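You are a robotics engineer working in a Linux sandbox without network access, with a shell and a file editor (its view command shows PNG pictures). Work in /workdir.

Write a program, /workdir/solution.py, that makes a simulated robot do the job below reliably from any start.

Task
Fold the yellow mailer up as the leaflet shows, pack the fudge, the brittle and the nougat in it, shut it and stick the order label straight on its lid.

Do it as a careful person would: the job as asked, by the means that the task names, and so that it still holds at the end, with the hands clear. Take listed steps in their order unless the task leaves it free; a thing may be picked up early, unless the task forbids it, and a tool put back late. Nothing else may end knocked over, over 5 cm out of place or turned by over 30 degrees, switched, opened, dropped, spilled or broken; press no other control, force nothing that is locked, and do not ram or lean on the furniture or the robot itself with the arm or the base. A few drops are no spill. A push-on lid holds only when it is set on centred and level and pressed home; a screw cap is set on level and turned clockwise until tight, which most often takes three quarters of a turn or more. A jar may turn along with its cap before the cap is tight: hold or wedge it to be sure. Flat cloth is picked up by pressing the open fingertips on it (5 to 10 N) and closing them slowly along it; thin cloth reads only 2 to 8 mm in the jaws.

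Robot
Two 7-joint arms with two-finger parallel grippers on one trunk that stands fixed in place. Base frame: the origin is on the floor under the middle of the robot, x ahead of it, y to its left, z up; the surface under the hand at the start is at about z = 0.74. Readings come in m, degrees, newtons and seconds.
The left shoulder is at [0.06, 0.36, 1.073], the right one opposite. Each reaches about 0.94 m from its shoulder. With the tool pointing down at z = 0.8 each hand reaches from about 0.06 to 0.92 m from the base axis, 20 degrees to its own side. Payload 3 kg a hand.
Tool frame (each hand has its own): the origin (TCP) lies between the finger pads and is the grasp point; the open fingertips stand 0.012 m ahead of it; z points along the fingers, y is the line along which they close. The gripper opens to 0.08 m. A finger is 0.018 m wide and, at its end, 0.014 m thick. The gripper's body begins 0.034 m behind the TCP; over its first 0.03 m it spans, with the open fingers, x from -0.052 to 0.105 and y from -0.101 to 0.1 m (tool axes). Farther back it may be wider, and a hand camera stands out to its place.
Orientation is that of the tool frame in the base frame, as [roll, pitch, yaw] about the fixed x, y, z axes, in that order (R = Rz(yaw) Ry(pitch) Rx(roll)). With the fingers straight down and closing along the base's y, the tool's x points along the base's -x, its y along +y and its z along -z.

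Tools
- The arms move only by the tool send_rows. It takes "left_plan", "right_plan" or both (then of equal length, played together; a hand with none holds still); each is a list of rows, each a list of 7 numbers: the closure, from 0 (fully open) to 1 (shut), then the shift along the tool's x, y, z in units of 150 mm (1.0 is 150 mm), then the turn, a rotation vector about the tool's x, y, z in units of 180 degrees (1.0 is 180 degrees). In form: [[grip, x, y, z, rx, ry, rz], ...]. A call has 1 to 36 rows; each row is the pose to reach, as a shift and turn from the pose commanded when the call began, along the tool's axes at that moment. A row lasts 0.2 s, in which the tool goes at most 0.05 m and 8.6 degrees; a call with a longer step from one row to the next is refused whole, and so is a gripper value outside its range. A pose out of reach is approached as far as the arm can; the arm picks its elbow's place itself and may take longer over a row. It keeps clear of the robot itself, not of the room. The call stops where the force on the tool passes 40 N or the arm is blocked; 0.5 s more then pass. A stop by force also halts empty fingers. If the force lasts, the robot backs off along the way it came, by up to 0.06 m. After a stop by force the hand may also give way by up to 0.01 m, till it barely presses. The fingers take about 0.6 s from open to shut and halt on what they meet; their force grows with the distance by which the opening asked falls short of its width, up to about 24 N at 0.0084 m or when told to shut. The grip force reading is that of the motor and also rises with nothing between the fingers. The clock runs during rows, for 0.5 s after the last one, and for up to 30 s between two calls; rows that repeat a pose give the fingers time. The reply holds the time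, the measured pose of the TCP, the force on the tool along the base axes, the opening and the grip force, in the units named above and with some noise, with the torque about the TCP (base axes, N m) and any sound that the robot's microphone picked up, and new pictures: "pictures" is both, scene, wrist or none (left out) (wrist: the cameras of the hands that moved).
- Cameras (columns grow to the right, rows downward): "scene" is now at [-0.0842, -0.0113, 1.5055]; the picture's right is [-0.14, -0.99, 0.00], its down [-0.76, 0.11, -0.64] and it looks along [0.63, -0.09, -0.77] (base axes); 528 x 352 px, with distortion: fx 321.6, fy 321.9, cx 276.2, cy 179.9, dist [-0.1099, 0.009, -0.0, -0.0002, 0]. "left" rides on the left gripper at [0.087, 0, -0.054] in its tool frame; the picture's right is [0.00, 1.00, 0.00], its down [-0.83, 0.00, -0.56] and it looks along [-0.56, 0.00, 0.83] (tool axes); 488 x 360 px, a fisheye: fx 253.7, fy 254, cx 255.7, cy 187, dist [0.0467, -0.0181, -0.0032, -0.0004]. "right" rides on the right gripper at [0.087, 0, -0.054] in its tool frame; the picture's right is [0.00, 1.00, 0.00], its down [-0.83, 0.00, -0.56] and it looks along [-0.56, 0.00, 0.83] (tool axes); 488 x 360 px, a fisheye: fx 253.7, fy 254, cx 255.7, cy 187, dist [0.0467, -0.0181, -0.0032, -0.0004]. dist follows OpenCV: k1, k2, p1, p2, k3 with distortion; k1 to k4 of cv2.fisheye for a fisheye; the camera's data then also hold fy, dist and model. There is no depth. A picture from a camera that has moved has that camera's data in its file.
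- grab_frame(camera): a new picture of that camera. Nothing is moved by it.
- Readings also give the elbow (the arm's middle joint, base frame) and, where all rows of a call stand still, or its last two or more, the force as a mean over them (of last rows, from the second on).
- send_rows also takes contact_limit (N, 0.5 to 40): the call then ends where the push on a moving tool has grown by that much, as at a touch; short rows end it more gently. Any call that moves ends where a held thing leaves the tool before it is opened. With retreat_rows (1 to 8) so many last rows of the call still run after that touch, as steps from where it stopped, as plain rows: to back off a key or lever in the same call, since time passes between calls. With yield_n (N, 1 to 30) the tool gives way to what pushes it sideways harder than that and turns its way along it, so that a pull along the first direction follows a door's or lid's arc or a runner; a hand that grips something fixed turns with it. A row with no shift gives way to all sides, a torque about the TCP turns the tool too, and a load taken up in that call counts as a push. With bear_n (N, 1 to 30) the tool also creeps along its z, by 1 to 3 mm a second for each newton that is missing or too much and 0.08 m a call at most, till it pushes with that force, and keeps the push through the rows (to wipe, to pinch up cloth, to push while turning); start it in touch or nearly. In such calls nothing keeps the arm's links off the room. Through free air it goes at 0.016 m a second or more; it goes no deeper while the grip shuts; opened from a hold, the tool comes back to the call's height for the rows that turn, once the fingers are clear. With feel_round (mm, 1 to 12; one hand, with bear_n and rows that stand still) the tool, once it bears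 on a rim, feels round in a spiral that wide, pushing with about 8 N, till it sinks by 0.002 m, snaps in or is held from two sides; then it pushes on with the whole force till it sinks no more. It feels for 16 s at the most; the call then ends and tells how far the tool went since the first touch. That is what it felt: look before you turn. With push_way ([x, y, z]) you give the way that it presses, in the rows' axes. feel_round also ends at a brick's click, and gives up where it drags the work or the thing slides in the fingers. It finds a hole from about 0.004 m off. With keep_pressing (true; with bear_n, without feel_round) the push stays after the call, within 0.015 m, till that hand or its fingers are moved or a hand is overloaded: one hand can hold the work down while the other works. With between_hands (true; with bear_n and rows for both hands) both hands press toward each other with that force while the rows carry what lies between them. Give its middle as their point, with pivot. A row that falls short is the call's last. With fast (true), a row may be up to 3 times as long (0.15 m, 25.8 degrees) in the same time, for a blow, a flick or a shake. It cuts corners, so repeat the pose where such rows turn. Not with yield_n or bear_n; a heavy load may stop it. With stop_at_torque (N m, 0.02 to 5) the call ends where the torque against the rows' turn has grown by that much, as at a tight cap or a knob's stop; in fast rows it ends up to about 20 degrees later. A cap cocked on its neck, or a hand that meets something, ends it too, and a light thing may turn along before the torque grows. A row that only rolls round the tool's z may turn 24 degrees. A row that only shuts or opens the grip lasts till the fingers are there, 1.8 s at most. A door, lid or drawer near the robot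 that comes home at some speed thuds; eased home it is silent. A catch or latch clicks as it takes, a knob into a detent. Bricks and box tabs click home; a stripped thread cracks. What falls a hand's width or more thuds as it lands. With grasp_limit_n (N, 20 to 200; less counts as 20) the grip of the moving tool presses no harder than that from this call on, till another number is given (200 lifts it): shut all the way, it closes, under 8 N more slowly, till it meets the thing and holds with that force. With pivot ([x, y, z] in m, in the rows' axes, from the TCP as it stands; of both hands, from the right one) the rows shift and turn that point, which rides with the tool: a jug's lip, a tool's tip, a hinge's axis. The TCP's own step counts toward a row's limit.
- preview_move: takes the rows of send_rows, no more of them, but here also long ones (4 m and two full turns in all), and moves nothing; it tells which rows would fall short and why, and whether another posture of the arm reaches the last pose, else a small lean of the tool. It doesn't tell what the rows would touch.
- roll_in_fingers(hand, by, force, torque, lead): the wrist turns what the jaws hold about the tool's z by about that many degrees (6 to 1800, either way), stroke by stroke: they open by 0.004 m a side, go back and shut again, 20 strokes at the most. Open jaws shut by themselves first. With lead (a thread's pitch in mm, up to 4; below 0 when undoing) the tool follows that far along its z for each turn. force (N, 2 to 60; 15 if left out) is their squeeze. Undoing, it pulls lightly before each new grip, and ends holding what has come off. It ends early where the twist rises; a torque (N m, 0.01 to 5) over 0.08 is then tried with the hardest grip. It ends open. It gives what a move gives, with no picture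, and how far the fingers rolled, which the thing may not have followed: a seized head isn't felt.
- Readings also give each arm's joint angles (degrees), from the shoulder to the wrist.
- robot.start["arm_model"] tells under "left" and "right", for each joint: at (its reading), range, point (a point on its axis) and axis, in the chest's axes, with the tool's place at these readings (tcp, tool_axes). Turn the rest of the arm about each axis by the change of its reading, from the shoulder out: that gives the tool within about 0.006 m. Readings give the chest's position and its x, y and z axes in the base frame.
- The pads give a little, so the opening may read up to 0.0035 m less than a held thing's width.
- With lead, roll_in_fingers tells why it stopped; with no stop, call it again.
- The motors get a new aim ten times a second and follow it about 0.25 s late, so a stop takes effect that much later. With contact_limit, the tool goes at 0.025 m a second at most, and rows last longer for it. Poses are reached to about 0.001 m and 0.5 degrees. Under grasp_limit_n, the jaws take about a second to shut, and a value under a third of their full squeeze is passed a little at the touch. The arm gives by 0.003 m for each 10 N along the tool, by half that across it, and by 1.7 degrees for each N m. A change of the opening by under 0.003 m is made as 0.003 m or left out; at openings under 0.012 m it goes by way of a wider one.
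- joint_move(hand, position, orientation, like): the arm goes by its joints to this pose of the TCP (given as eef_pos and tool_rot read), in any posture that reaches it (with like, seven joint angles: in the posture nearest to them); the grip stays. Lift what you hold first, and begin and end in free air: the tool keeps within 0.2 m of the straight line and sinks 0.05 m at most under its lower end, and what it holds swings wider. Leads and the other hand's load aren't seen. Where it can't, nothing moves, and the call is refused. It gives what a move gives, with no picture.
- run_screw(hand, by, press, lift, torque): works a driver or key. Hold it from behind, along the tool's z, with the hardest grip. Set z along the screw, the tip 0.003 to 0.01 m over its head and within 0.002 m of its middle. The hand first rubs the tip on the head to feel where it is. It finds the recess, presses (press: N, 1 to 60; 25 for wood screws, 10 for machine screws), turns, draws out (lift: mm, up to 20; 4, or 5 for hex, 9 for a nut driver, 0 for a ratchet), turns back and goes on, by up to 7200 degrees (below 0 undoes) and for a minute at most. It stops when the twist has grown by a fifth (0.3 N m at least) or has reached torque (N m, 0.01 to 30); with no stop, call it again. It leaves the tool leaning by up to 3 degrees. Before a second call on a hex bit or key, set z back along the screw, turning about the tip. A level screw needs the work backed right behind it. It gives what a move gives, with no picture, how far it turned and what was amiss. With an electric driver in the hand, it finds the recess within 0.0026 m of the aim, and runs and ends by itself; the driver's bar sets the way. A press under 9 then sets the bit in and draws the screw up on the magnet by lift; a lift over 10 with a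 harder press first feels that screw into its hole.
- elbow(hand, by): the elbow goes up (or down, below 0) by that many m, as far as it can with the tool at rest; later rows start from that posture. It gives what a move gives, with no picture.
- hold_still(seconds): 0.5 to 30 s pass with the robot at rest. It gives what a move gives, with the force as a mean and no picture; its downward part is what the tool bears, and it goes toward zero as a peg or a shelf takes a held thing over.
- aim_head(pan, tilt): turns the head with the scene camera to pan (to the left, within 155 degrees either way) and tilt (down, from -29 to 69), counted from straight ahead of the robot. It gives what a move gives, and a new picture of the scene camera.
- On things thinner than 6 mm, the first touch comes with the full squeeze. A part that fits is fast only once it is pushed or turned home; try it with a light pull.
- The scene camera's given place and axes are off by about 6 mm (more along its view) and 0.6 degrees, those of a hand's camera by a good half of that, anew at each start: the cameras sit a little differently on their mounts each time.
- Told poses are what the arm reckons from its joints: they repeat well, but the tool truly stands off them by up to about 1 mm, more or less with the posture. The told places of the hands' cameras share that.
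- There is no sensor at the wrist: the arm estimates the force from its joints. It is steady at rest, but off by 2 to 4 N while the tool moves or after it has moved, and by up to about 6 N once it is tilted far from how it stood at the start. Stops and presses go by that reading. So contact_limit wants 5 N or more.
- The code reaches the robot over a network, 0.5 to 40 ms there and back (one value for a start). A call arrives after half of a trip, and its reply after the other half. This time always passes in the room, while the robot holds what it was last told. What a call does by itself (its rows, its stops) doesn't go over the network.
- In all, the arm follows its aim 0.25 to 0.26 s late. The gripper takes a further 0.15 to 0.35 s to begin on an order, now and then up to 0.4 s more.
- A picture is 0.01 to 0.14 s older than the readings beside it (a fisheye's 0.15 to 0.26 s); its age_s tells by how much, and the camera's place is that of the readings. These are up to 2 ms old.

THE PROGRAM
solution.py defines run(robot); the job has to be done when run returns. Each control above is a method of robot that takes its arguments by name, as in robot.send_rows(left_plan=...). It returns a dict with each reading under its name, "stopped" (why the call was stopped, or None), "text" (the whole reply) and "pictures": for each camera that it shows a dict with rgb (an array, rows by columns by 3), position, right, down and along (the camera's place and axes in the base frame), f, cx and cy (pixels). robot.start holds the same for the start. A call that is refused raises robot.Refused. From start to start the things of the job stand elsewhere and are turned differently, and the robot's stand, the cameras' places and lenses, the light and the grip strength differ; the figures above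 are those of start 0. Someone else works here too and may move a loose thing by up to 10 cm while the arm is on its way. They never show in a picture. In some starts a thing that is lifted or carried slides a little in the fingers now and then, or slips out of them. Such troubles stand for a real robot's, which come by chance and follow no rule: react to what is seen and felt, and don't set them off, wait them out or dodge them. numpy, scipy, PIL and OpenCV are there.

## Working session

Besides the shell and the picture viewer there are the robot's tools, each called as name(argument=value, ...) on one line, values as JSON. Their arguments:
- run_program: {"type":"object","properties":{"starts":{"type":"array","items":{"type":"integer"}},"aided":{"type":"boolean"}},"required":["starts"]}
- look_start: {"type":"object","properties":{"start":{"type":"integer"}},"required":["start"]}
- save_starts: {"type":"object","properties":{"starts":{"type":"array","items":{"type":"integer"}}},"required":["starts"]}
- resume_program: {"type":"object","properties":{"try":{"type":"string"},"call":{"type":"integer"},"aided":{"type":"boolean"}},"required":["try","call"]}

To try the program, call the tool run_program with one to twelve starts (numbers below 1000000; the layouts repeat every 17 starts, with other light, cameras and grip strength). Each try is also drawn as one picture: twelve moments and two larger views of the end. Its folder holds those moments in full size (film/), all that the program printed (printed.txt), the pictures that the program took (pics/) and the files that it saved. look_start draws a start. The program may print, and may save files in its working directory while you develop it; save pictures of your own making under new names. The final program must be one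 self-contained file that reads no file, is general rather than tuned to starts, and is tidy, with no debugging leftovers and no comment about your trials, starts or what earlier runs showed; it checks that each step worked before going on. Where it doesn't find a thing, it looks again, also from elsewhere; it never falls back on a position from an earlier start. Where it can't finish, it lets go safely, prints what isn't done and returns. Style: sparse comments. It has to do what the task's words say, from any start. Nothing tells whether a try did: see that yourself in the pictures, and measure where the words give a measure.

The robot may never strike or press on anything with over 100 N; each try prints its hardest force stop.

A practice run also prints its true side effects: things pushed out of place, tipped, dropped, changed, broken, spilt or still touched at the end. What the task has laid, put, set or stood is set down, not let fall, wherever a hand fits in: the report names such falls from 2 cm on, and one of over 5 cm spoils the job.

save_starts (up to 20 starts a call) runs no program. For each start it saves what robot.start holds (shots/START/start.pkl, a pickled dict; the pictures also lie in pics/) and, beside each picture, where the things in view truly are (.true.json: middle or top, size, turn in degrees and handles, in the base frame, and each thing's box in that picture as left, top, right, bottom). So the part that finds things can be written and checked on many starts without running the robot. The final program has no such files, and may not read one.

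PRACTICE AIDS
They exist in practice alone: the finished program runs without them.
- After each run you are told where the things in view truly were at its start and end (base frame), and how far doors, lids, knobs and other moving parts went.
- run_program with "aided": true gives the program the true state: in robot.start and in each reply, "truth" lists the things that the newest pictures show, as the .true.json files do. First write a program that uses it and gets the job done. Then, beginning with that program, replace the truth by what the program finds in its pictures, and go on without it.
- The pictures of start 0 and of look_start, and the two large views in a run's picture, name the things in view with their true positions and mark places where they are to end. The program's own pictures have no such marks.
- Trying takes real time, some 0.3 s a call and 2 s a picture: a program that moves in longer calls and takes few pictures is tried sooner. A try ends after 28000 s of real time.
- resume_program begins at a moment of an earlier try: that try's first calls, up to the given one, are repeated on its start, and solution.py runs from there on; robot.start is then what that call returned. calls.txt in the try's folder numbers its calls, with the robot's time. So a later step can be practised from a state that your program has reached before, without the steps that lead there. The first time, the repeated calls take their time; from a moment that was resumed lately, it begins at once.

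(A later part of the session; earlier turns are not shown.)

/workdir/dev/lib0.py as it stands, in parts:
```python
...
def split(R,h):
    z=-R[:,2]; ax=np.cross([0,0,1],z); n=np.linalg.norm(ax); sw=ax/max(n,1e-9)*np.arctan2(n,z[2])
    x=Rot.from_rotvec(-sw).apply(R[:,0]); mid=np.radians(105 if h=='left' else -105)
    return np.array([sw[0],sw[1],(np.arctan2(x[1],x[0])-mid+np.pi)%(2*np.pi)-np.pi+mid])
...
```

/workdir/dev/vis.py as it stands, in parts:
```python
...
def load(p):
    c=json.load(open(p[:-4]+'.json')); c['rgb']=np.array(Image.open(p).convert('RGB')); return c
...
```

run_program(starts=[0,2,7,11,13,4], aided=true)

```text
start 0: the program ran to its end; ended at 34 s after 30 calls; force stops 0; side effects: none; picture: runs/052_start0/film.png
truly, at the start (base frame, m): yellow mailer middle [0.667, -0.172, 0.741], turned 67.0 degrees; fudge middle [0.442, 0.135, 0.748], turned 175.0 degrees; yellow mailer inside top [0.663, -0.17, 0.743], turned 67.0 degrees; brittle middle [0.559, 0.17, 0.748], turned 162.0 degrees; nougat middle [0.637, 0.235, 0.748], turned 87.0 degrees; order label middle [0.476, -0.45, 0.815], turned -90.0 degrees; yellow mailer right inner wall middle [0.743, 0.006, 0.741], turned to 0.0 degrees (shut 90.0, open 0.0); yellow mailer right back ear middle [0.634, -0.026, 0.741], turned to 0.0 degrees (shut 90.0, open 0.0); yellow mailer right lid wing middle [0.547, -0.002, 0.741], turned to 0.0 degrees (shut 90.0, open 0.0); yellow mailer right wall top middle [0.73, -0.024, 0.741], turned to 0.0 degrees (shut 90.0, open 0.0); yellow mailer right outer wall middle [0.717, -0.054, 0.741], turned to -0.0 degrees (shut 90.0, open 0.0); label feeder middle [0.519, -0.45, 0.777], turned -90.0 degrees; yellow mailer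 left back ear middle [0.539, -0.249, 0.741], turned to 0.0 degrees (shut 90.0, open 0.0); yellow mailer left lid wing middle [0.461, -0.202, 0.741], turned to 0.0 degrees (shut 90.0, open 0.0); yellow mailer left wall top middle [0.603, -0.32, 0.741], turned to 0.0 degrees (shut 90.0, open 0.0); yellow mailer left inner wall middle [0.59, -0.349, 0.741], turned to 0.0 degrees (shut 90.0, open 0.0)
truly, at the end (base frame, m): yellow mailer middle [0.667, -0.172, 0.741], turned 67.0 degrees; fudge middle [0.442, 0.135, 0.748], turned 175.0 degrees; yellow mailer inside top [0.663, -0.17, 0.743], turned 67.0 degrees; brittle middle [0.559, 0.17, 0.748], turned 162.0 degrees; nougat middle [0.637, 0.235, 0.748], turned 87.0 degrees; order label middle [0.476, -0.45, 0.815], turned -90.0 degrees; label feeder middle [0.519, -0.45, 0.777], turned -90.0 degrees; yellow mailer left inner wall middle [0.59, -0.349, 0.741], turned to 0.0 degrees (shut 90.0, open 0.0); yellow mailer left wall top middle [0.603, -0.32, 0.741], turned to 0.0 degrees (shut 90.0, open 0.0); yellow mailer right inner wall middle [0.743, 0.006, 0.741], turned to 0.0 degrees (shut 90.0, open 0.0); yellow mailer left back ear middle [0.539, -0.249, 0.741], turned to 0.0 degrees (shut 90.0, open 0.0); yellow mailer right lid wing middle [0.547, -0.002, 0.741], turned to 0.0 degrees (shut 90.0, open 0.0); yellow mailer right back ear middle [0.634, -0.026, 0.741], turned to 0.0 degrees (shut 90.0, open 0.0); yellow mailer left lid wing middle [0.461, -0.202, 0.741], turned to 0.0 degrees (shut 90.0, open 0.0); leaflet middle [0.912, 0.339, 0.873], turned -109.0 degrees; yellow mailer right wall top middle [0.73, -0.024, 0.741], turned to 0.0 degrees (shut 90.0, open 0.0)
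truly, parts that move: yellow mailer right inner wall turns from 90 (shut) to 0 (open) degrees: 0 at the start, 0 to 0 on the way, 0 at the end; yellow mailer right back ear turns from 90 (shut) to 0 (open) degrees: 0 at the start, 0 to 0 on the way, 0 at the end; yellow mailer right lid wing turns from 90 (shut) to 0 (open) degrees: 0 at the start, 0 to 0 on the way, 0 at the end; yellow mailer right wall top turns from 90 (shut) to 0 (open) degrees: 0 at the start, 0 to 0 on the way, 0 at the end; yellow mailer right outer wall turns from 90 (shut) to 0 (open) degrees: -0 at the start, -0 to -0 on the way, -0 at the end; yellow mailer left back ear turns from 90 (shut) to 0 (open) degrees: 0 at the start, 0 to 0 on the way, 0 at the end; yellow mailer left lid wing turns from 90 (shut) to 0 (open) degrees: 0 at the start, 0 to 0 on the way, 0 at the end; yellow mailer left wall top turns from 90 (shut) to 0 (open) degrees: 0 at the start, 0 to 0 on the way, 0 at the end

start 2: the program ran to its end; ended at 35 s after 30 calls; force stops 0; side effects: none; picture: runs/052_start2/film.png
truly, at the start (base frame, m): yellow mailer middle [0.526, -0.197, 0.741], turned -86.0 degrees; fudge middle [0.398, 0.11, 0.748], turned -161.0 degrees; yellow mailer inside top [0.53, -0.197, 0.743], turned -86.0 degrees; brittle middle [0.562, 0.176, 0.748], turned 29.0 degrees; nougat middle [0.71, 0.135, 0.748], turned -116.0 degrees; order label middle [0.62, -0.479, 0.815], turned -62.0 degrees; yellow mailer right front ear middle [0.448, -0.324, 0.741], turned to -0.0 degrees (shut 90.0, open 0.0); yellow mailer right outer wall middle [0.535, -0.325, 0.741], turned to -0.0 degrees (shut 90.0, open 0.0); yellow mailer front wall middle [0.438, -0.203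, 0.741], turned to 0.0 degrees (shut 90.0, open 0.0); yellow mailer right wall top middle [0.537, -0.357, 0.741], turned to 0.0 degrees (shut 90.0, open 0.0); yellow mailer right inner wall middle [0.54, -0.39, 0.741], turned to 0.0 degrees (shut 90.0, open 0.0); yellow mailer left inner wall middle [0.512, -0.004, 0.741], turned to 0.0 degrees (shut 90.0, open 0.0); yellow mailer left wall top middle [0.515, -0.037, 0.741], turned to 0.0 degrees (shut 90.0, open 0.0); yellow mailer right back ear middle [0.622, -0.312, 0.741], turned to 0.0 degrees (shut 90.0, open 0.0); yellow mailer left outer wall middle [0.517, -0.069, 0.741], turned to -0.0 degrees (shut 90.0, open 0.0); yellow mailer back wall middle [0.615, -0.191, 0.741], turned to -0.0 degrees (shut 90.0, open 0.0)
truly, at the end (base frame, m): yellow mailer middle [0.526, -0.197, 0.741], turned -86.0 degrees; fudge middle [0.398, 0.11, 0.748], turned -161.0 degrees; yellow mailer inside top [0.53, -0.197, 0.743], turned -86.0 degrees; brittle middle [0.562, 0.176, 0.748], turned 29.0 degrees; nougat middle [0.71, 0.135, 0.748], turned -116.0 degrees; order label middle [0.62, -0.479, 0.815], turned -62.0 degrees; label feeder middle [0.658, -0.459, 0.777], turned -62.0 degrees; yellow mailer right inner wall middle [0.54, -0.39, 0.741], turned to 0.0 degrees (shut 90.0, open 0.0); yellow mailer right wall top middle [0.537, -0.357, 0.741], turned to 0.0 degrees (shut 90.0, open 0.0); yellow mailer right outer wall middle [0.535, -0.325, 0.741], turned to -0.0 degrees (shut 90.0, open 0.0); yellow mailer left lid wing middle [0.694, -0.076, 0.741], turned to 0.0 degrees (shut 90.0, open 0.0); leaflet middle [0.913, 0.283, 0.873], turned -96.0 degrees; yellow mailer right back ear middle [0.622, -0.312, 0.741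], turned to 0.0 degrees (shut 90.0, open 0.0); yellow mailer right front ear middle [0.448, -0.324, 0.741], turned to -0.0 degrees (shut 90.0, open 0.0); yellow mailer left back ear middle [0.604, -0.07, 0.741], turned to 0.0 degrees (shut 90.0, open 0.0); yellow mailer left inner wall middle [0.512, -0.004, 0.741], turned to 0.0 degrees (shut 90.0, open 0.0)
truly, parts that move: yellow mailer right front ear turns from 90 (shut) to 0 (open) degrees: -0 at the start, -0 to -0 on the way, -0 at the end; yellow mailer right outer wall turns from 90 (shut) to 0 (open) degrees: -0 at the start, -0 to -0 on the way, -0 at the end; yellow mailer front wall turns from 90 (shut) to 0 (open) degrees: 0 at the start, 0 to 0 on the way, 0 at the end; yellow mailer right wall top turns from 90 (shut) to 0 (open) degrees: 0 at the start, 0 to 0 on the way, 0 at the end; yellow mailer right inner wall turns from 90 (shut) to 0 (open) degrees: 0 at the start, 0 to 0 on the way, 0 at the end; yellow mailer left inner wall turns from 90 (shut) to 0 (open) degrees: 0 at the start, 0 to 0 on the way, 0 at the end; yellow mailer left wall top turns from 90 (shut) to 0 (open) degrees: 0 at the start, 0 to 0 on the way, 0 at the end; yellow mailer right back ear turns from 90 (shut) to 0 (open) degrees: 0 at the start, 0 to 0 on the way, 0 at the end

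start 7: the program ran to its end; ended at 33 s after 30 calls; force stops 0; side effects: none; picture: runs/052_start7/film.png
truly, at the start (base frame, m): yellow mailer middle [0.574, -0.169, 0.741], turned 21.0 degrees; fudge middle [0.637, 0.288, 0.748], turned 57.0 degrees; yellow mailer inside top [0.572, -0.165, 0.743], turned 21.0 degrees; brittle middle [0.532, 0.251, 0.748], turned -60.0 degrees; nougat middle [0.494, 0.144, 0.748], turned 41.0 degrees; order label middle [0.634, -0.478, 0.815], turned -111.0 degrees; yellow mailer front wall middle [0.606, -0.251, 0.741], turned to 0.0 degrees (shut 90.0, open 0.0); yellow mailer left front ear middle [0.493, -0.294, 0.741], turned to -0.0 degrees (shut 90.0, open 0.0); label feeder middle [0.674, -0.494, 0.777], turned -111.0 degrees; yellow mailer tuck flap middle [0.48, 0.072, 0.741], turned to -0.0 degrees (shut 90.0, open 0.0); yellow mailer left outer wall middle [0.455, -0.215, 0.741], turned to -0.0 degrees (shut 90.0, open 0.0); yellow mailer left wall top middle [0.424, -0.227, 0.741], turned to -0.0 degrees (shut 90.0, open 0.0); yellow mailer right lid wing middle [0.611, 0.035, 0.741], turned to 0.0 degrees (shut 90.0, open 0.0); yellow mailer right front ear middle [0.718, -0.206, 0.741], turned to -0.0 degrees (shut 90.0, open 0.0); yellow mailer left inner wall middle [0.394, -0.239, 0.741], turned to -0.0 degrees (shut 90.0, open 0.0); yellow mailer lid middle [0.51, -0.005, 0.741], turned to -0.0 degrees (shut 90.0, open 0.0)
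truly, at the end (base frame, m): yellow mailer middle [0.574, -0.169, 0.741], turned 21.0 degrees; fudge middle [0.637, 0.288, 0.748], turned 57.0 degrees; yellow mailer inside top [0.572, -0.165, 0.743], turned 21.0 degrees; brittle middle [0.532, 0.251, 0.748], turned -60.0 degrees; nougat middle [0.494, 0.144, 0.748], turned 41.0 degrees; order label middle [0.634, -0.478, 0.815], turned -111.0 degrees; yellow mailer tuck flap middle [0.48, 0.072, 0.741], turned to -0.0 degrees (shut 90.0, open 0.0); label feeder middle [0.674, -0.494, 0.777], turned -111.0 degrees; yellow mailer lid middle [0.51, -0.005, 0.741], turned to -0.0 degrees (shut 90.0, open 0.0); yellow mailer right lid wing middle [0.611, 0.035, 0.741], turned to 0.0 degrees (shut 90.0, open 0.0); yellow mailer left front ear middle [0.493, -0.294, 0.741], turned to -0.0 degrees (shut 90.0, open 0.0); yellow mailer front wall middle [0.606, -0.251, 0.741], turned to 0.0 degrees (shut 90.0, open 0.0); yellow mailer left lid wing middle [0.409, -0.044, 0.741], turned to 0.0 degrees (shut 90.0, open 0.0); yellow mailer back wall middle [0.542, -0.086, 0.741], turned to -0.0 degrees (shut 90.0, open 0.0); yellow mailer right back ear middle [0.655, -0.044, 0.741], turned to 0.0 degrees (shut 90.0, open 0.0); yellow mailer left outer wall middle [0.455, -0.215, 0.741], turned to -0.0 degrees (shut 90.0, open 0.0)
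truly, parts that move: yellow mailer front wall turns from 90 (shut) to 0 (open) degrees: 0 at the start, 0 to 0 on the way, 0 at the end; yellow mailer left front ear turns from 90 (shut) to 0 (open) degrees: -0 at the start, -0 to -0 on the way, -0 at the end; yellow mailer tuck flap turns from 90 (shut) to 0 (open) degrees: -0 at the start, -0 to -0 on the way, -0 at the end; yellow mailer left outer wall turns from 90 (shut) to 0 (open) degrees: -0 at the start, -0 to -0 on the way, -0 at the end; yellow mailer left wall top turns from 90 (shut) to 0 (open) degrees: -0 at the start, -0 to -0 on the way, -0 at the end; yellow mailer right lid wing turns from 90 (shut) to 0 (open) degrees: 0 at the start, 0 to 0 on the way, 0 at the end; yellow mailer right front ear turns from 90 (shut) to 0 (open) degrees: -0 at the start, -0 to -0 on the way, -0 at the end; yellow mailer left inner wall turns from 90 (shut) to 0 (open) degrees: -0 at the start, -0 to -0 on the way, -0 at the end

start 11: the program ran to its end; ended at 38 s after 30 calls; force stops 0; side effects: none; picture: runs/052_start11/film.png
truly, at the start (base frame, m): yellow mailer middle [0.596, -0.115, 0.741], turned 56.0 degrees; fudge middle [0.453, 0.298, 0.748], turned -141.0 degrees; yellow mailer inside top [0.593, -0.113, 0.743], turned 56.0 degrees; brittle middle [0.794, 0.308, 0.748], turned 82.0 degrees; nougat middle [0.703, 0.177, 0.748], turned 159.0 degrees; order label middle [0.65, -0.382, 0.815], turned -55.0 degrees; label feeder middle [0.685, -0.357, 0.777], turned -55.0 degrees; yellow mailer left front ear middle [0.6, -0.264, 0.741], turned to -0.0 degrees (shut 90.0, open 0.0); yellow mailer front wall middle [0.669, -0.165, 0.741], turned to 0.0 degrees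 (shut 90.0, open 0.0); yellow mailer left outer wall middle [0.524, -0.22, 0.741], turned to -0.0 degrees (shut 90.0, open 0.0); yellow mailer right inner wall middle [0.705, 0.045, 0.741], turned to 0.0 degrees (shut 90.0, open 0.0); yellow mailer left wall top middle [0.506, -0.248, 0.741], turned to 0.0 degrees (shut 90.0, open 0.0); yellow mailer right back ear middle [0.592, 0.034, 0.741], turned to 0.0 degrees (shut 90.0, open 0.0); yellow mailer right lid wing middle [0.512, 0.075, 0.741], turned to 0.0 degrees (shut 90.0, open 0.0); yellow mailer right wall top middle [0.687, 0.018, 0.741], turned to 0.0 degrees (shut 90.0, open 0.0); yellow mailer left inner wall middle [0.487, -0.274, 0.741], turned to 0.0 degrees (shut 90.0, open 0.0)
truly, at the end (base frame, m): yellow mailer middle [0.596, -0.115, 0.741], turned 56.0 degrees; fudge middle [0.453, 0.298, 0.748], turned -141.0 degrees; yellow mailer inside top [0.593, -0.113, 0.743], turned 56.0 degrees; brittle middle [0.794, 0.308, 0.748], turned 82.0 degrees; nougat middle [0.703, 0.177, 0.748], turned 159.0 degrees; order label middle [0.65, -0.382, 0.815], turned -55.0 degrees; label feeder middle [0.685, -0.357, 0.777], turned -55.0 degrees; yellow mailer right inner wall middle [0.705, 0.045, 0.741], turned to 0.0 degrees (shut 90.0, open 0.0); yellow mailer right wall top middle [0.687, 0.018, 0.741], turned to 0.0 degrees (shut 90.0, open 0.0); yellow mailer left front ear middle [0.6, -0.264, 0.741], turned to -0.0 degrees (shut 90.0, open 0.0); yellow mailer right back ear middle [0.592, 0.034, 0.741], turned to 0.0 degrees (shut 90.0, open 0.0); yellow mailer right outer wall middle [0.668, -0.009, 0.741], turned to -0.0 degrees (shut 90.0, open 0.0); yellow mailer left inner wall middle [0.487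, -0.274, 0.741], turned to 0.0 degrees (shut 90.0, open 0.0); yellow mailer left wall top middle [0.506, -0.248, 0.741], turned to 0.0 degrees (shut 90.0, open 0.0); yellow mailer right lid wing middle [0.512, 0.075, 0.741], turned to 0.0 degrees (shut 90.0, open 0.0); yellow mailer left outer wall middle [0.524, -0.22, 0.741], turned to -0.0 degrees (shut 90.0, open 0.0)
truly, parts that move: yellow mailer left front ear turns from 90 (shut) to 0 (open) degrees: -0 at the start, -0 to -0 on the way, -0 at the end; yellow mailer front wall turns from 90 (shut) to 0 (open) degrees: 0 at the start, 0 to 0 on the way, 0 at the end; yellow mailer left outer wall turns from 90 (shut) to 0 (open) degrees: -0 at the start, -0 to -0 on the way, -0 at the end; yellow mailer right inner wall turns from 90 (shut) to 0 (open) degrees: 0 at the start, 0 to 0 on the way, 0 at the end; yellow mailer left wall top turns from 90 (shut) to 0 (open) degrees: 0 at the start, 0 to 0 on the way, 0 at the end; yellow mailer right back ear turns from 90 (shut) to 0 (open) degrees: 0 at the start, 0 to 0 on the way, 0 at the end; yellow mailer right lid wing turns from 90 (shut) to 0 (open) degrees: 0 at the start, 0 to 0 on the way, 0 at the end; yellow mailer right wall top turns from 90 (shut) to 0 (open) degrees: 0 at the start, 0 to 0 on the way, 0 at the end

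start 13: the program ran to its end; ended at 33 s after 30 calls; force stops 0; side effects: none; picture: runs/052_start13/film.png
truly, at the start (base frame, m): yellow mailer middle [0.513, -0.006, 0.741], turned -80.0 degrees; fudge middle [0.341, 0.352, 0.748], turned -143.0 degrees; yellow mailer inside top [0.517, -0.006, 0.743], turned -80.0 degrees; brittle middle [0.439, 0.277, 0.748], turned 96.0 degrees; nougat middle [0.618, 0.277, 0.748], turned 159.0 degrees; order label middle [0.351, -0.399, 0.815], turned -67.0 degrees; yellow mailer left inner wall middle [0.48, 0.184, 0.741], turned to 0.0 degrees (shut 90.0, open 0.0); yellow mailer left wall top middle [0.485, 0.152, 0.741], turned to 0.0 degrees (shut 90.0, open 0.0); yellow mailer left outer wall middle [0.491, 0.12, 0.741], turned to -0.0 degrees (shut 90.0, open 0.0); yellow mailer right inner wall middle [0.546, -0.197, 0.741], turned to 0.0 degrees (shut 90.0, open 0.0); yellow mailer left back ear middle [0.578, 0.128, 0.741], turned to 0.0 degrees (shut 90.0, open 0.0); yellow mailer right wall top middle [0.54, -0.165, 0.741], turned to 0.0 degrees (shut 90.0, open 0.0); yellow mailer right back ear middle [0.619, -0.111, 0.741], turned to 0.0 degrees (shut 90.0, open 0.0); leaflet middle [0.803, 0.344, 0.873], turned -89.0 degrees; yellow mailer right outer wall middle [0.534, -0.133, 0.741], turned to -0.0 degrees (shut 90.0, open 0.0); yellow mailer left front ear middle [0.406, 0.098, 0.741], turned to -0.0 degrees (shut 90.0, open 0.0)
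truly, at the end (base frame, m): yellow mailer middle [0.513, -0.006, 0.741], turned -80.0 degrees; fudge middle [0.341, 0.352, 0.748], turned -143.0 degrees; yellow mailer inside top [0.517, -0.006, 0.743], turned -80.0 degrees; brittle middle [0.439, 0.277, 0.748], turned 96.0 degrees; nougat middle [0.618, 0.277, 0.748], turned 159.0 degrees; order label middle [0.351, -0.399, 0.815], turned -67.0 degrees; label feeder middle [0.391, -0.382, 0.777], turned -67.0 degrees; yellow mailer left inner wall middle [0.48, 0.184, 0.741], turned to 0.0 degrees (shut 90.0, open 0.0); yellow mailer left wall top middle [0.485, 0.152, 0.741], turned to 0.0 degrees (shut 90.0, open 0.0); yellow mailer left outer wall middle [0.491, 0.12, 0.741], turned to -0.0 degrees (shut 90.0, open 0.0); yellow mailer left back ear middle [0.578, 0.128, 0.741], turned to 0.0 degrees (shut 90.0, open 0.0); yellow mailer left front ear middle [0.406, 0.098, 0.741], turned to -0.0 degrees (shut 90.0, open 0.0); yellow mailer left lid wing middle [0.668, 0.131, 0.741], turned to 0.0 degrees (shut 90.0, open 0.0); yellow mailer back wall middle [0.6, 0.009, 0.741], turned to -0.0 degrees (shut 90.0, open 0.0); yellow mailer front wall middle [0.426, -0.021, 0.741], turned to 0.0 degrees (shut 90.0, open 0.0); yellow mailer right front ear middle [0.447, -0.141, 0.741], turned to -0.0 degrees (shut 90.0, open 0.0)
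truly, parts that move: yellow mailer left inner wall turns from 90 (shut) to 0 (open) degrees: 0 at the start, 0 to 0 on the way, 0 at the end; yellow mailer left wall top turns from 90 (shut) to 0 (open) degrees: 0 at the start, 0 to 0 on the way, 0 at the end; yellow mailer left outer wall turns from 90 (shut) to 0 (open) degrees: -0 at the start, -0 to -0 on the way, -0 at the end; yellow mailer right inner wall turns from 90 (shut) to 0 (open) degrees: 0 at the start, 0 to 0 on the way, 0 at the end; yellow mailer left back ear turns from 90 (shut) to 0 (open) degrees: 0 at the start, 0 to 0 on the way, 0 at the end; yellow mailer right wall top turns from 90 (shut) to 0 (open) degrees: 0 at the start, 0 to 0 on the way, 0 at the end; yellow mailer right back ear turns from 90 (shut) to 0 (open) degrees: 0 at the start, 0 to 0 on the way, 0 at the end; yellow mailer right outer wall turns from 90 (shut) to 0 (open) degrees: -0 at the start, -0 to -0 on the way, -0 at the end

start 4: the program ran to its end; ended at 32 s after 30 calls; force stops 0; side effects: none; picture: runs/052_start4/film.png
truly, at the start (base frame, m): yellow mailer middle [0.574, 0.106, 0.741], turned -108.0 degrees; fudge middle [0.719, 0.424, 0.748], turned 169.0 degrees; yellow mailer inside top [0.578, 0.104, 0.743], turned -108.0 degrees; brittle middle [0.425, 0.297, 0.748], turned -116.0 degrees; nougat middle [0.564, 0.4, 0.748], turned 142.0 degrees; order label middle [0.695, -0.242, 0.815], turned -107.0 degrees; yellow mailer right inner wall middle [0.514, -0.078, 0.741], turned to 0.0 degrees (shut 90.0, open 0.0); yellow mailer right wall top middle [0.524, -0.047, 0.741], turned to 0.0 degrees (shut 90.0, open 0.0); yellow mailer right outer wall middle [0.534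, -0.016, 0.741], turned to -0.0 degrees (shut 90.0, open 0.0); yellow mailer right back ear middle [0.619, -0.037, 0.741], turned to 0.0 degrees (shut 90.0, open 0.0); yellow mailer left front ear middle [0.529, 0.248, 0.741], turned to -0.0 degrees (shut 90.0, open 0.0); yellow mailer right front ear middle [0.454, 0.018, 0.741], turned to -0.0 degrees (shut 90.0, open 0.0); yellow mailer right lid wing middle [0.708, -0.053, 0.741], turned to 0.0 degrees (shut 90.0, open 0.0); yellow mailer left inner wall middle [0.634, 0.289, 0.741], turned to 0.0 degrees (shut 90.0, open 0.0); label feeder middle [0.736, -0.254, 0.777], turned -107.0 degrees; yellow mailer left wall top middle [0.624, 0.259, 0.741], turned to 0.0 degrees (shut 90.0, open 0.0)
truly, at the end (base frame, m): yellow mailer middle [0.574, 0.106, 0.741], turned -108.0 degrees; fudge middle [0.719, 0.424, 0.748], turned 169.0 degrees; yellow mailer inside top [0.578, 0.104, 0.743], turned -108.0 degrees; brittle middle [0.425, 0.297, 0.748], turned -116.0 degrees; nougat middle [0.564, 0.4, 0.748], turned 142.0 degrees; order label middle [0.695, -0.242, 0.815], turned -107.0 degrees; label feeder middle [0.736, -0.254, 0.777], turned -107.0 degrees; yellow mailer left inner wall middle [0.634, 0.289, 0.741], turned to 0.0 degrees (shut 90.0, open 0.0); yellow mailer left wall top middle [0.624, 0.259, 0.741], turned to 0.0 degrees (shut 90.0, open 0.0); yellow mailer left front ear middle [0.529, 0.248, 0.741], turned to -0.0 degrees (shut 90.0, open 0.0); yellow mailer left outer wall middle [0.614, 0.227, 0.741], turned to -0.0 degrees (shut 90.0, open 0.0); yellow mailer right inner wall middle [0.514, -0.078, 0.741], turned to 0.0 degrees (shut 90.0, open 0.0); yellow mailer right back ear middle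 [0.619, -0.037, 0.741], turned to 0.0 degrees (shut 90.0, open 0.0); yellow mailer right lid wing middle [0.708, -0.053, 0.741], turned to 0.0 degrees (shut 90.0, open 0.0); yellow mailer right wall top middle [0.524, -0.047, 0.741], turned to 0.0 degrees (shut 90.0, open 0.0); yellow mailer right outer wall middle [0.534, -0.016, 0.741], turned to -0.0 degrees (shut 90.0, open 0.0)
truly, parts that move: yellow mailer right inner wall turns from 90 (shut) to 0 (open) degrees: 0 at the start, 0 to 0 on the way, 0 at the end; yellow mailer right wall top turns from 90 (shut) to 0 (open) degrees: 0 at the start, 0 to 0 on the way, 0 at the end; yellow mailer right outer wall turns from 90 (shut) to 0 (open) degrees: -0 at the start, -0 to -0 on the way, -0 at the end; yellow mailer right back ear turns from 90 (shut) to 0 (open) degrees: 0 at the start, 0 to 0 on the way, 0 at the end; yellow mailer left front ear turns from 90 (shut) to 0 (open) degrees: -0 at the start, -0 to -0 on the way, -0 at the end; yellow mailer right front ear turns from 90 (shut) to 0 (open) degrees: -0 at the start, -0 to -0 on the way, -0 at the end; yellow mailer right lid wing turns from 90 (shut) to 0 (open) degrees: 0 at the start, 0 to 0 on the way, 0 at the end; yellow mailer left inner wall turns from 90 (shut) to 0 (open) degrees: 0 at the start, 0 to 0 on the way, 0 at the end
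```

```bash
cd /workdir; for d in runs/052*; do echo $d $(stat -c %y $d/log.txt $d/film.png | cut -c12-19); tail -1 $d/log.txt; done; cat runs/052_start0/log.txt; nproc; ps aux --sort=-%cpu | head -5 | cut -c1-150
```

```text
runs/052_start0 04:44:09 00:00:00
nougat 34.2 118 None [ 0.   0.1 -0.1] [0.3 0.1 0. ]
runs/052_start11 04:44:17 00:00:00
nougat 37.6 126 None [-0.3 -0.7  0. ] [ 0.6 -0.7  0.7]
runs/052_start13 04:43:12 00:00:00
nougat 32.6 117 None [0. 0. 0.] [0. 0. 0.]
runs/052_start2 04:43:18 00:00:00
nougat 35.0 123 None [0.1 0.4 0. ] [ 0.2 -0.2  0.5]
runs/052_start4 04:43:15 00:00:00
nougat 32.5 119 None [-0.5 -0.1 -0.1] [-0.   0.1 -0.4]
runs/052_start7 04:43:14 00:00:00
nougat 33.2 119 None [-0.1  0.   0. ] [ 0.  -0.1  0. ]
clear 4.5 18 None [ 1.4 -0.5 -0.2] [0.2 0.1 0.2]
near 9.2 33 None [-0.1  0.6  0.6] [0.5 0.  0.6]
side 13.6 49 None [ 0.1 -0.2 -0.2] [ 0.3  0.3 -0.2]
far 18.1 67 None [-0.1 -0.3  0.5] [ 0.  -0.1 -0.3]
fudge 26.0 89 None [-0.4  0.  -0.1] [0.2 0.  0.4]
brittle 28.2 98 None [-0.3  0.3 -0.4] [ 0.  -0.1  0.2]
nougat 34.2 118 None [ 0.   0.1 -0.1] [0.3 0.1 0. ]
2
USER       PID %CPU %MEM    VSZ   RSS TTY      STAT START   TIME COMMAND
root      1779  0.2  0.0      0     0 ?        I    04:13   0:05 [kdamond.0]
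root         1  0.2  0.3  65088 12784 ?        S<Ll 02:26   0:20 /process_api --firecracker-init --addr 0.0.0.0:2024 --max-ws-buffer-size 32768 --bloc
root      1592  0.0  0.0      0     0 ?        I    03:39   0:00 [kworker/1:0-events]
```

```bash
cd /workdir; python - <<'E'
import pickle,numpy as np
from PIL import Image
def sheet(I,cols,path,s=1):
    w,h=528,360; o=Image.new('RGB',(w*cols,h*-(-len(I)//cols)))
    for k,i in enumerate(I): o.paste(Image.fromarray(i),(k%cols*w,k//cols*h))
    o.resize((int(o.size[0]*s),int(o.size[1]*s))).save(path)
D=pickle.load(open('runs/052_start11/data.pkl','rb'))
print([(d[0],d[1]) for d in D]); print({k:v for k,v in D[1][2].items() if k!='rgb'})
sheet([d[2]['rgb'] for d in D],4,'v/a.png',0.9)
E
```

```text
[('clear', 'scene'), ('clear', 'left'), ('clear', 'right'), ('near', 'left'), ('near', 'right'), ('side', 'left'), ('side', 'right'), ('far', 'left'), ('far', 'right'), ('fudge', 'left'), ('fudge', 'right'), ('brittle', 'left'), ('brittle', 'right'), ('nougat', 'left'), ('nougat', 'right')]
{'position': array([0.3135, 0.4801, 1.0841]), 'right': array([-2.7e-03,  1.0e+00, -5.0e-04]), 'down': array([0.8276, 0.0025, 0.5614]), 'along': array([ 0.5614,  0.0011, -0.8276]), 'f': 253.7, 'cx': 255.7, 'cy': 187.0, 'fy': 254.0, 'dist': array([ 0.0467, -0.0181, -0.0032, -0.0004]), 'model': 'fisheye', 'age_s': 0.219}
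```

View /workdir/v/a.png

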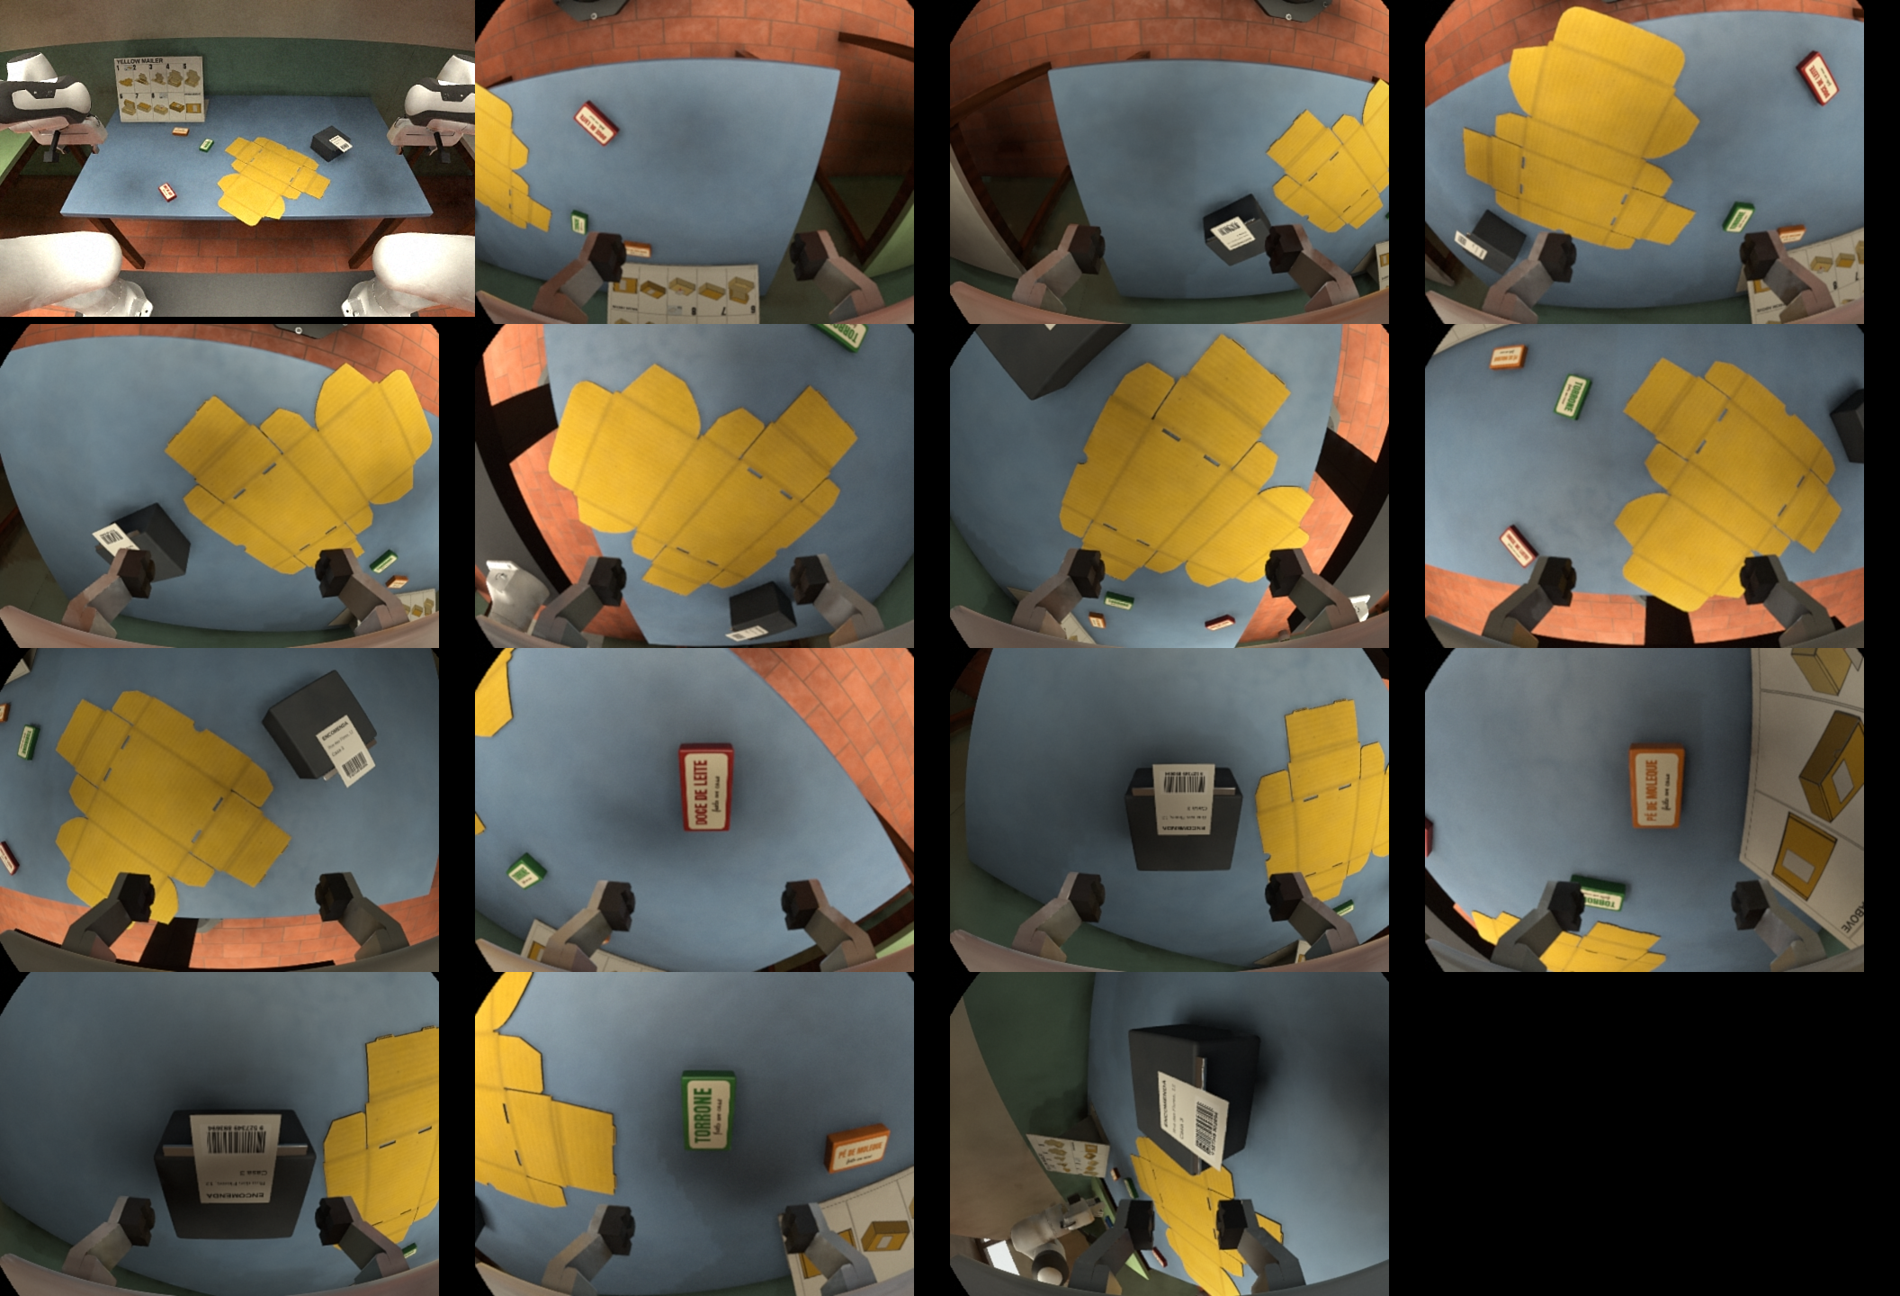

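```bash
cd /workdir; python - <<'E'
import pickle,numpy as np,glob
from PIL import Image
o=Image.new('RGB',(1800,1200))
D=pickle.load(open('runs/052_start11/data.pkl','rb'))
o.paste(Image.fromarray(D[10][2]['rgb'][40:240,330:480]).resize((450,600),Image.NEAREST),(0,0))
o.paste(Image.fromarray(D[6][2]['rgb'][10:210,130:400]).resize((810,600),Image.NEAREST),(450,0))
o.paste(Image.fromarray(D[0][2]['rgb'][140:260,235:370]).resize((540,480),Image.NEAREST),(1260,0))
F=sorted(glob.glob('runs/048_start9/pics/*.png')); print(len(F),[f.split('/')[-1] for f in F][:20])
F=sorted(glob.glob('runs/048_start9/film/*')); print([f.split('/')[-1] for f in F])
o.paste(Image.open('runs/051_start9/pics/306_left.png').crop((90,0,410,240)).resize((800,600),Image.NEAREST),(0,600))
D=pickle.load(open('runs/052_start7/data.pkl','rb'))
o.paste(Image.fromarray(D[0][2]['rgb'][20:300,40:510]).resize((940,560)),(820,600))
o.save('v/a.png')
E
```

```text
1 ['165_scene.png']
['00_0s.png', '01_22s.png', '02_52s.png', '03_78s.png', '04_103s.png', '05_137s.png', '06_173s.png', '07_218s.png', '08_276s.png', '09_326s.png', '10_420s.png', '11_501s.png']
```

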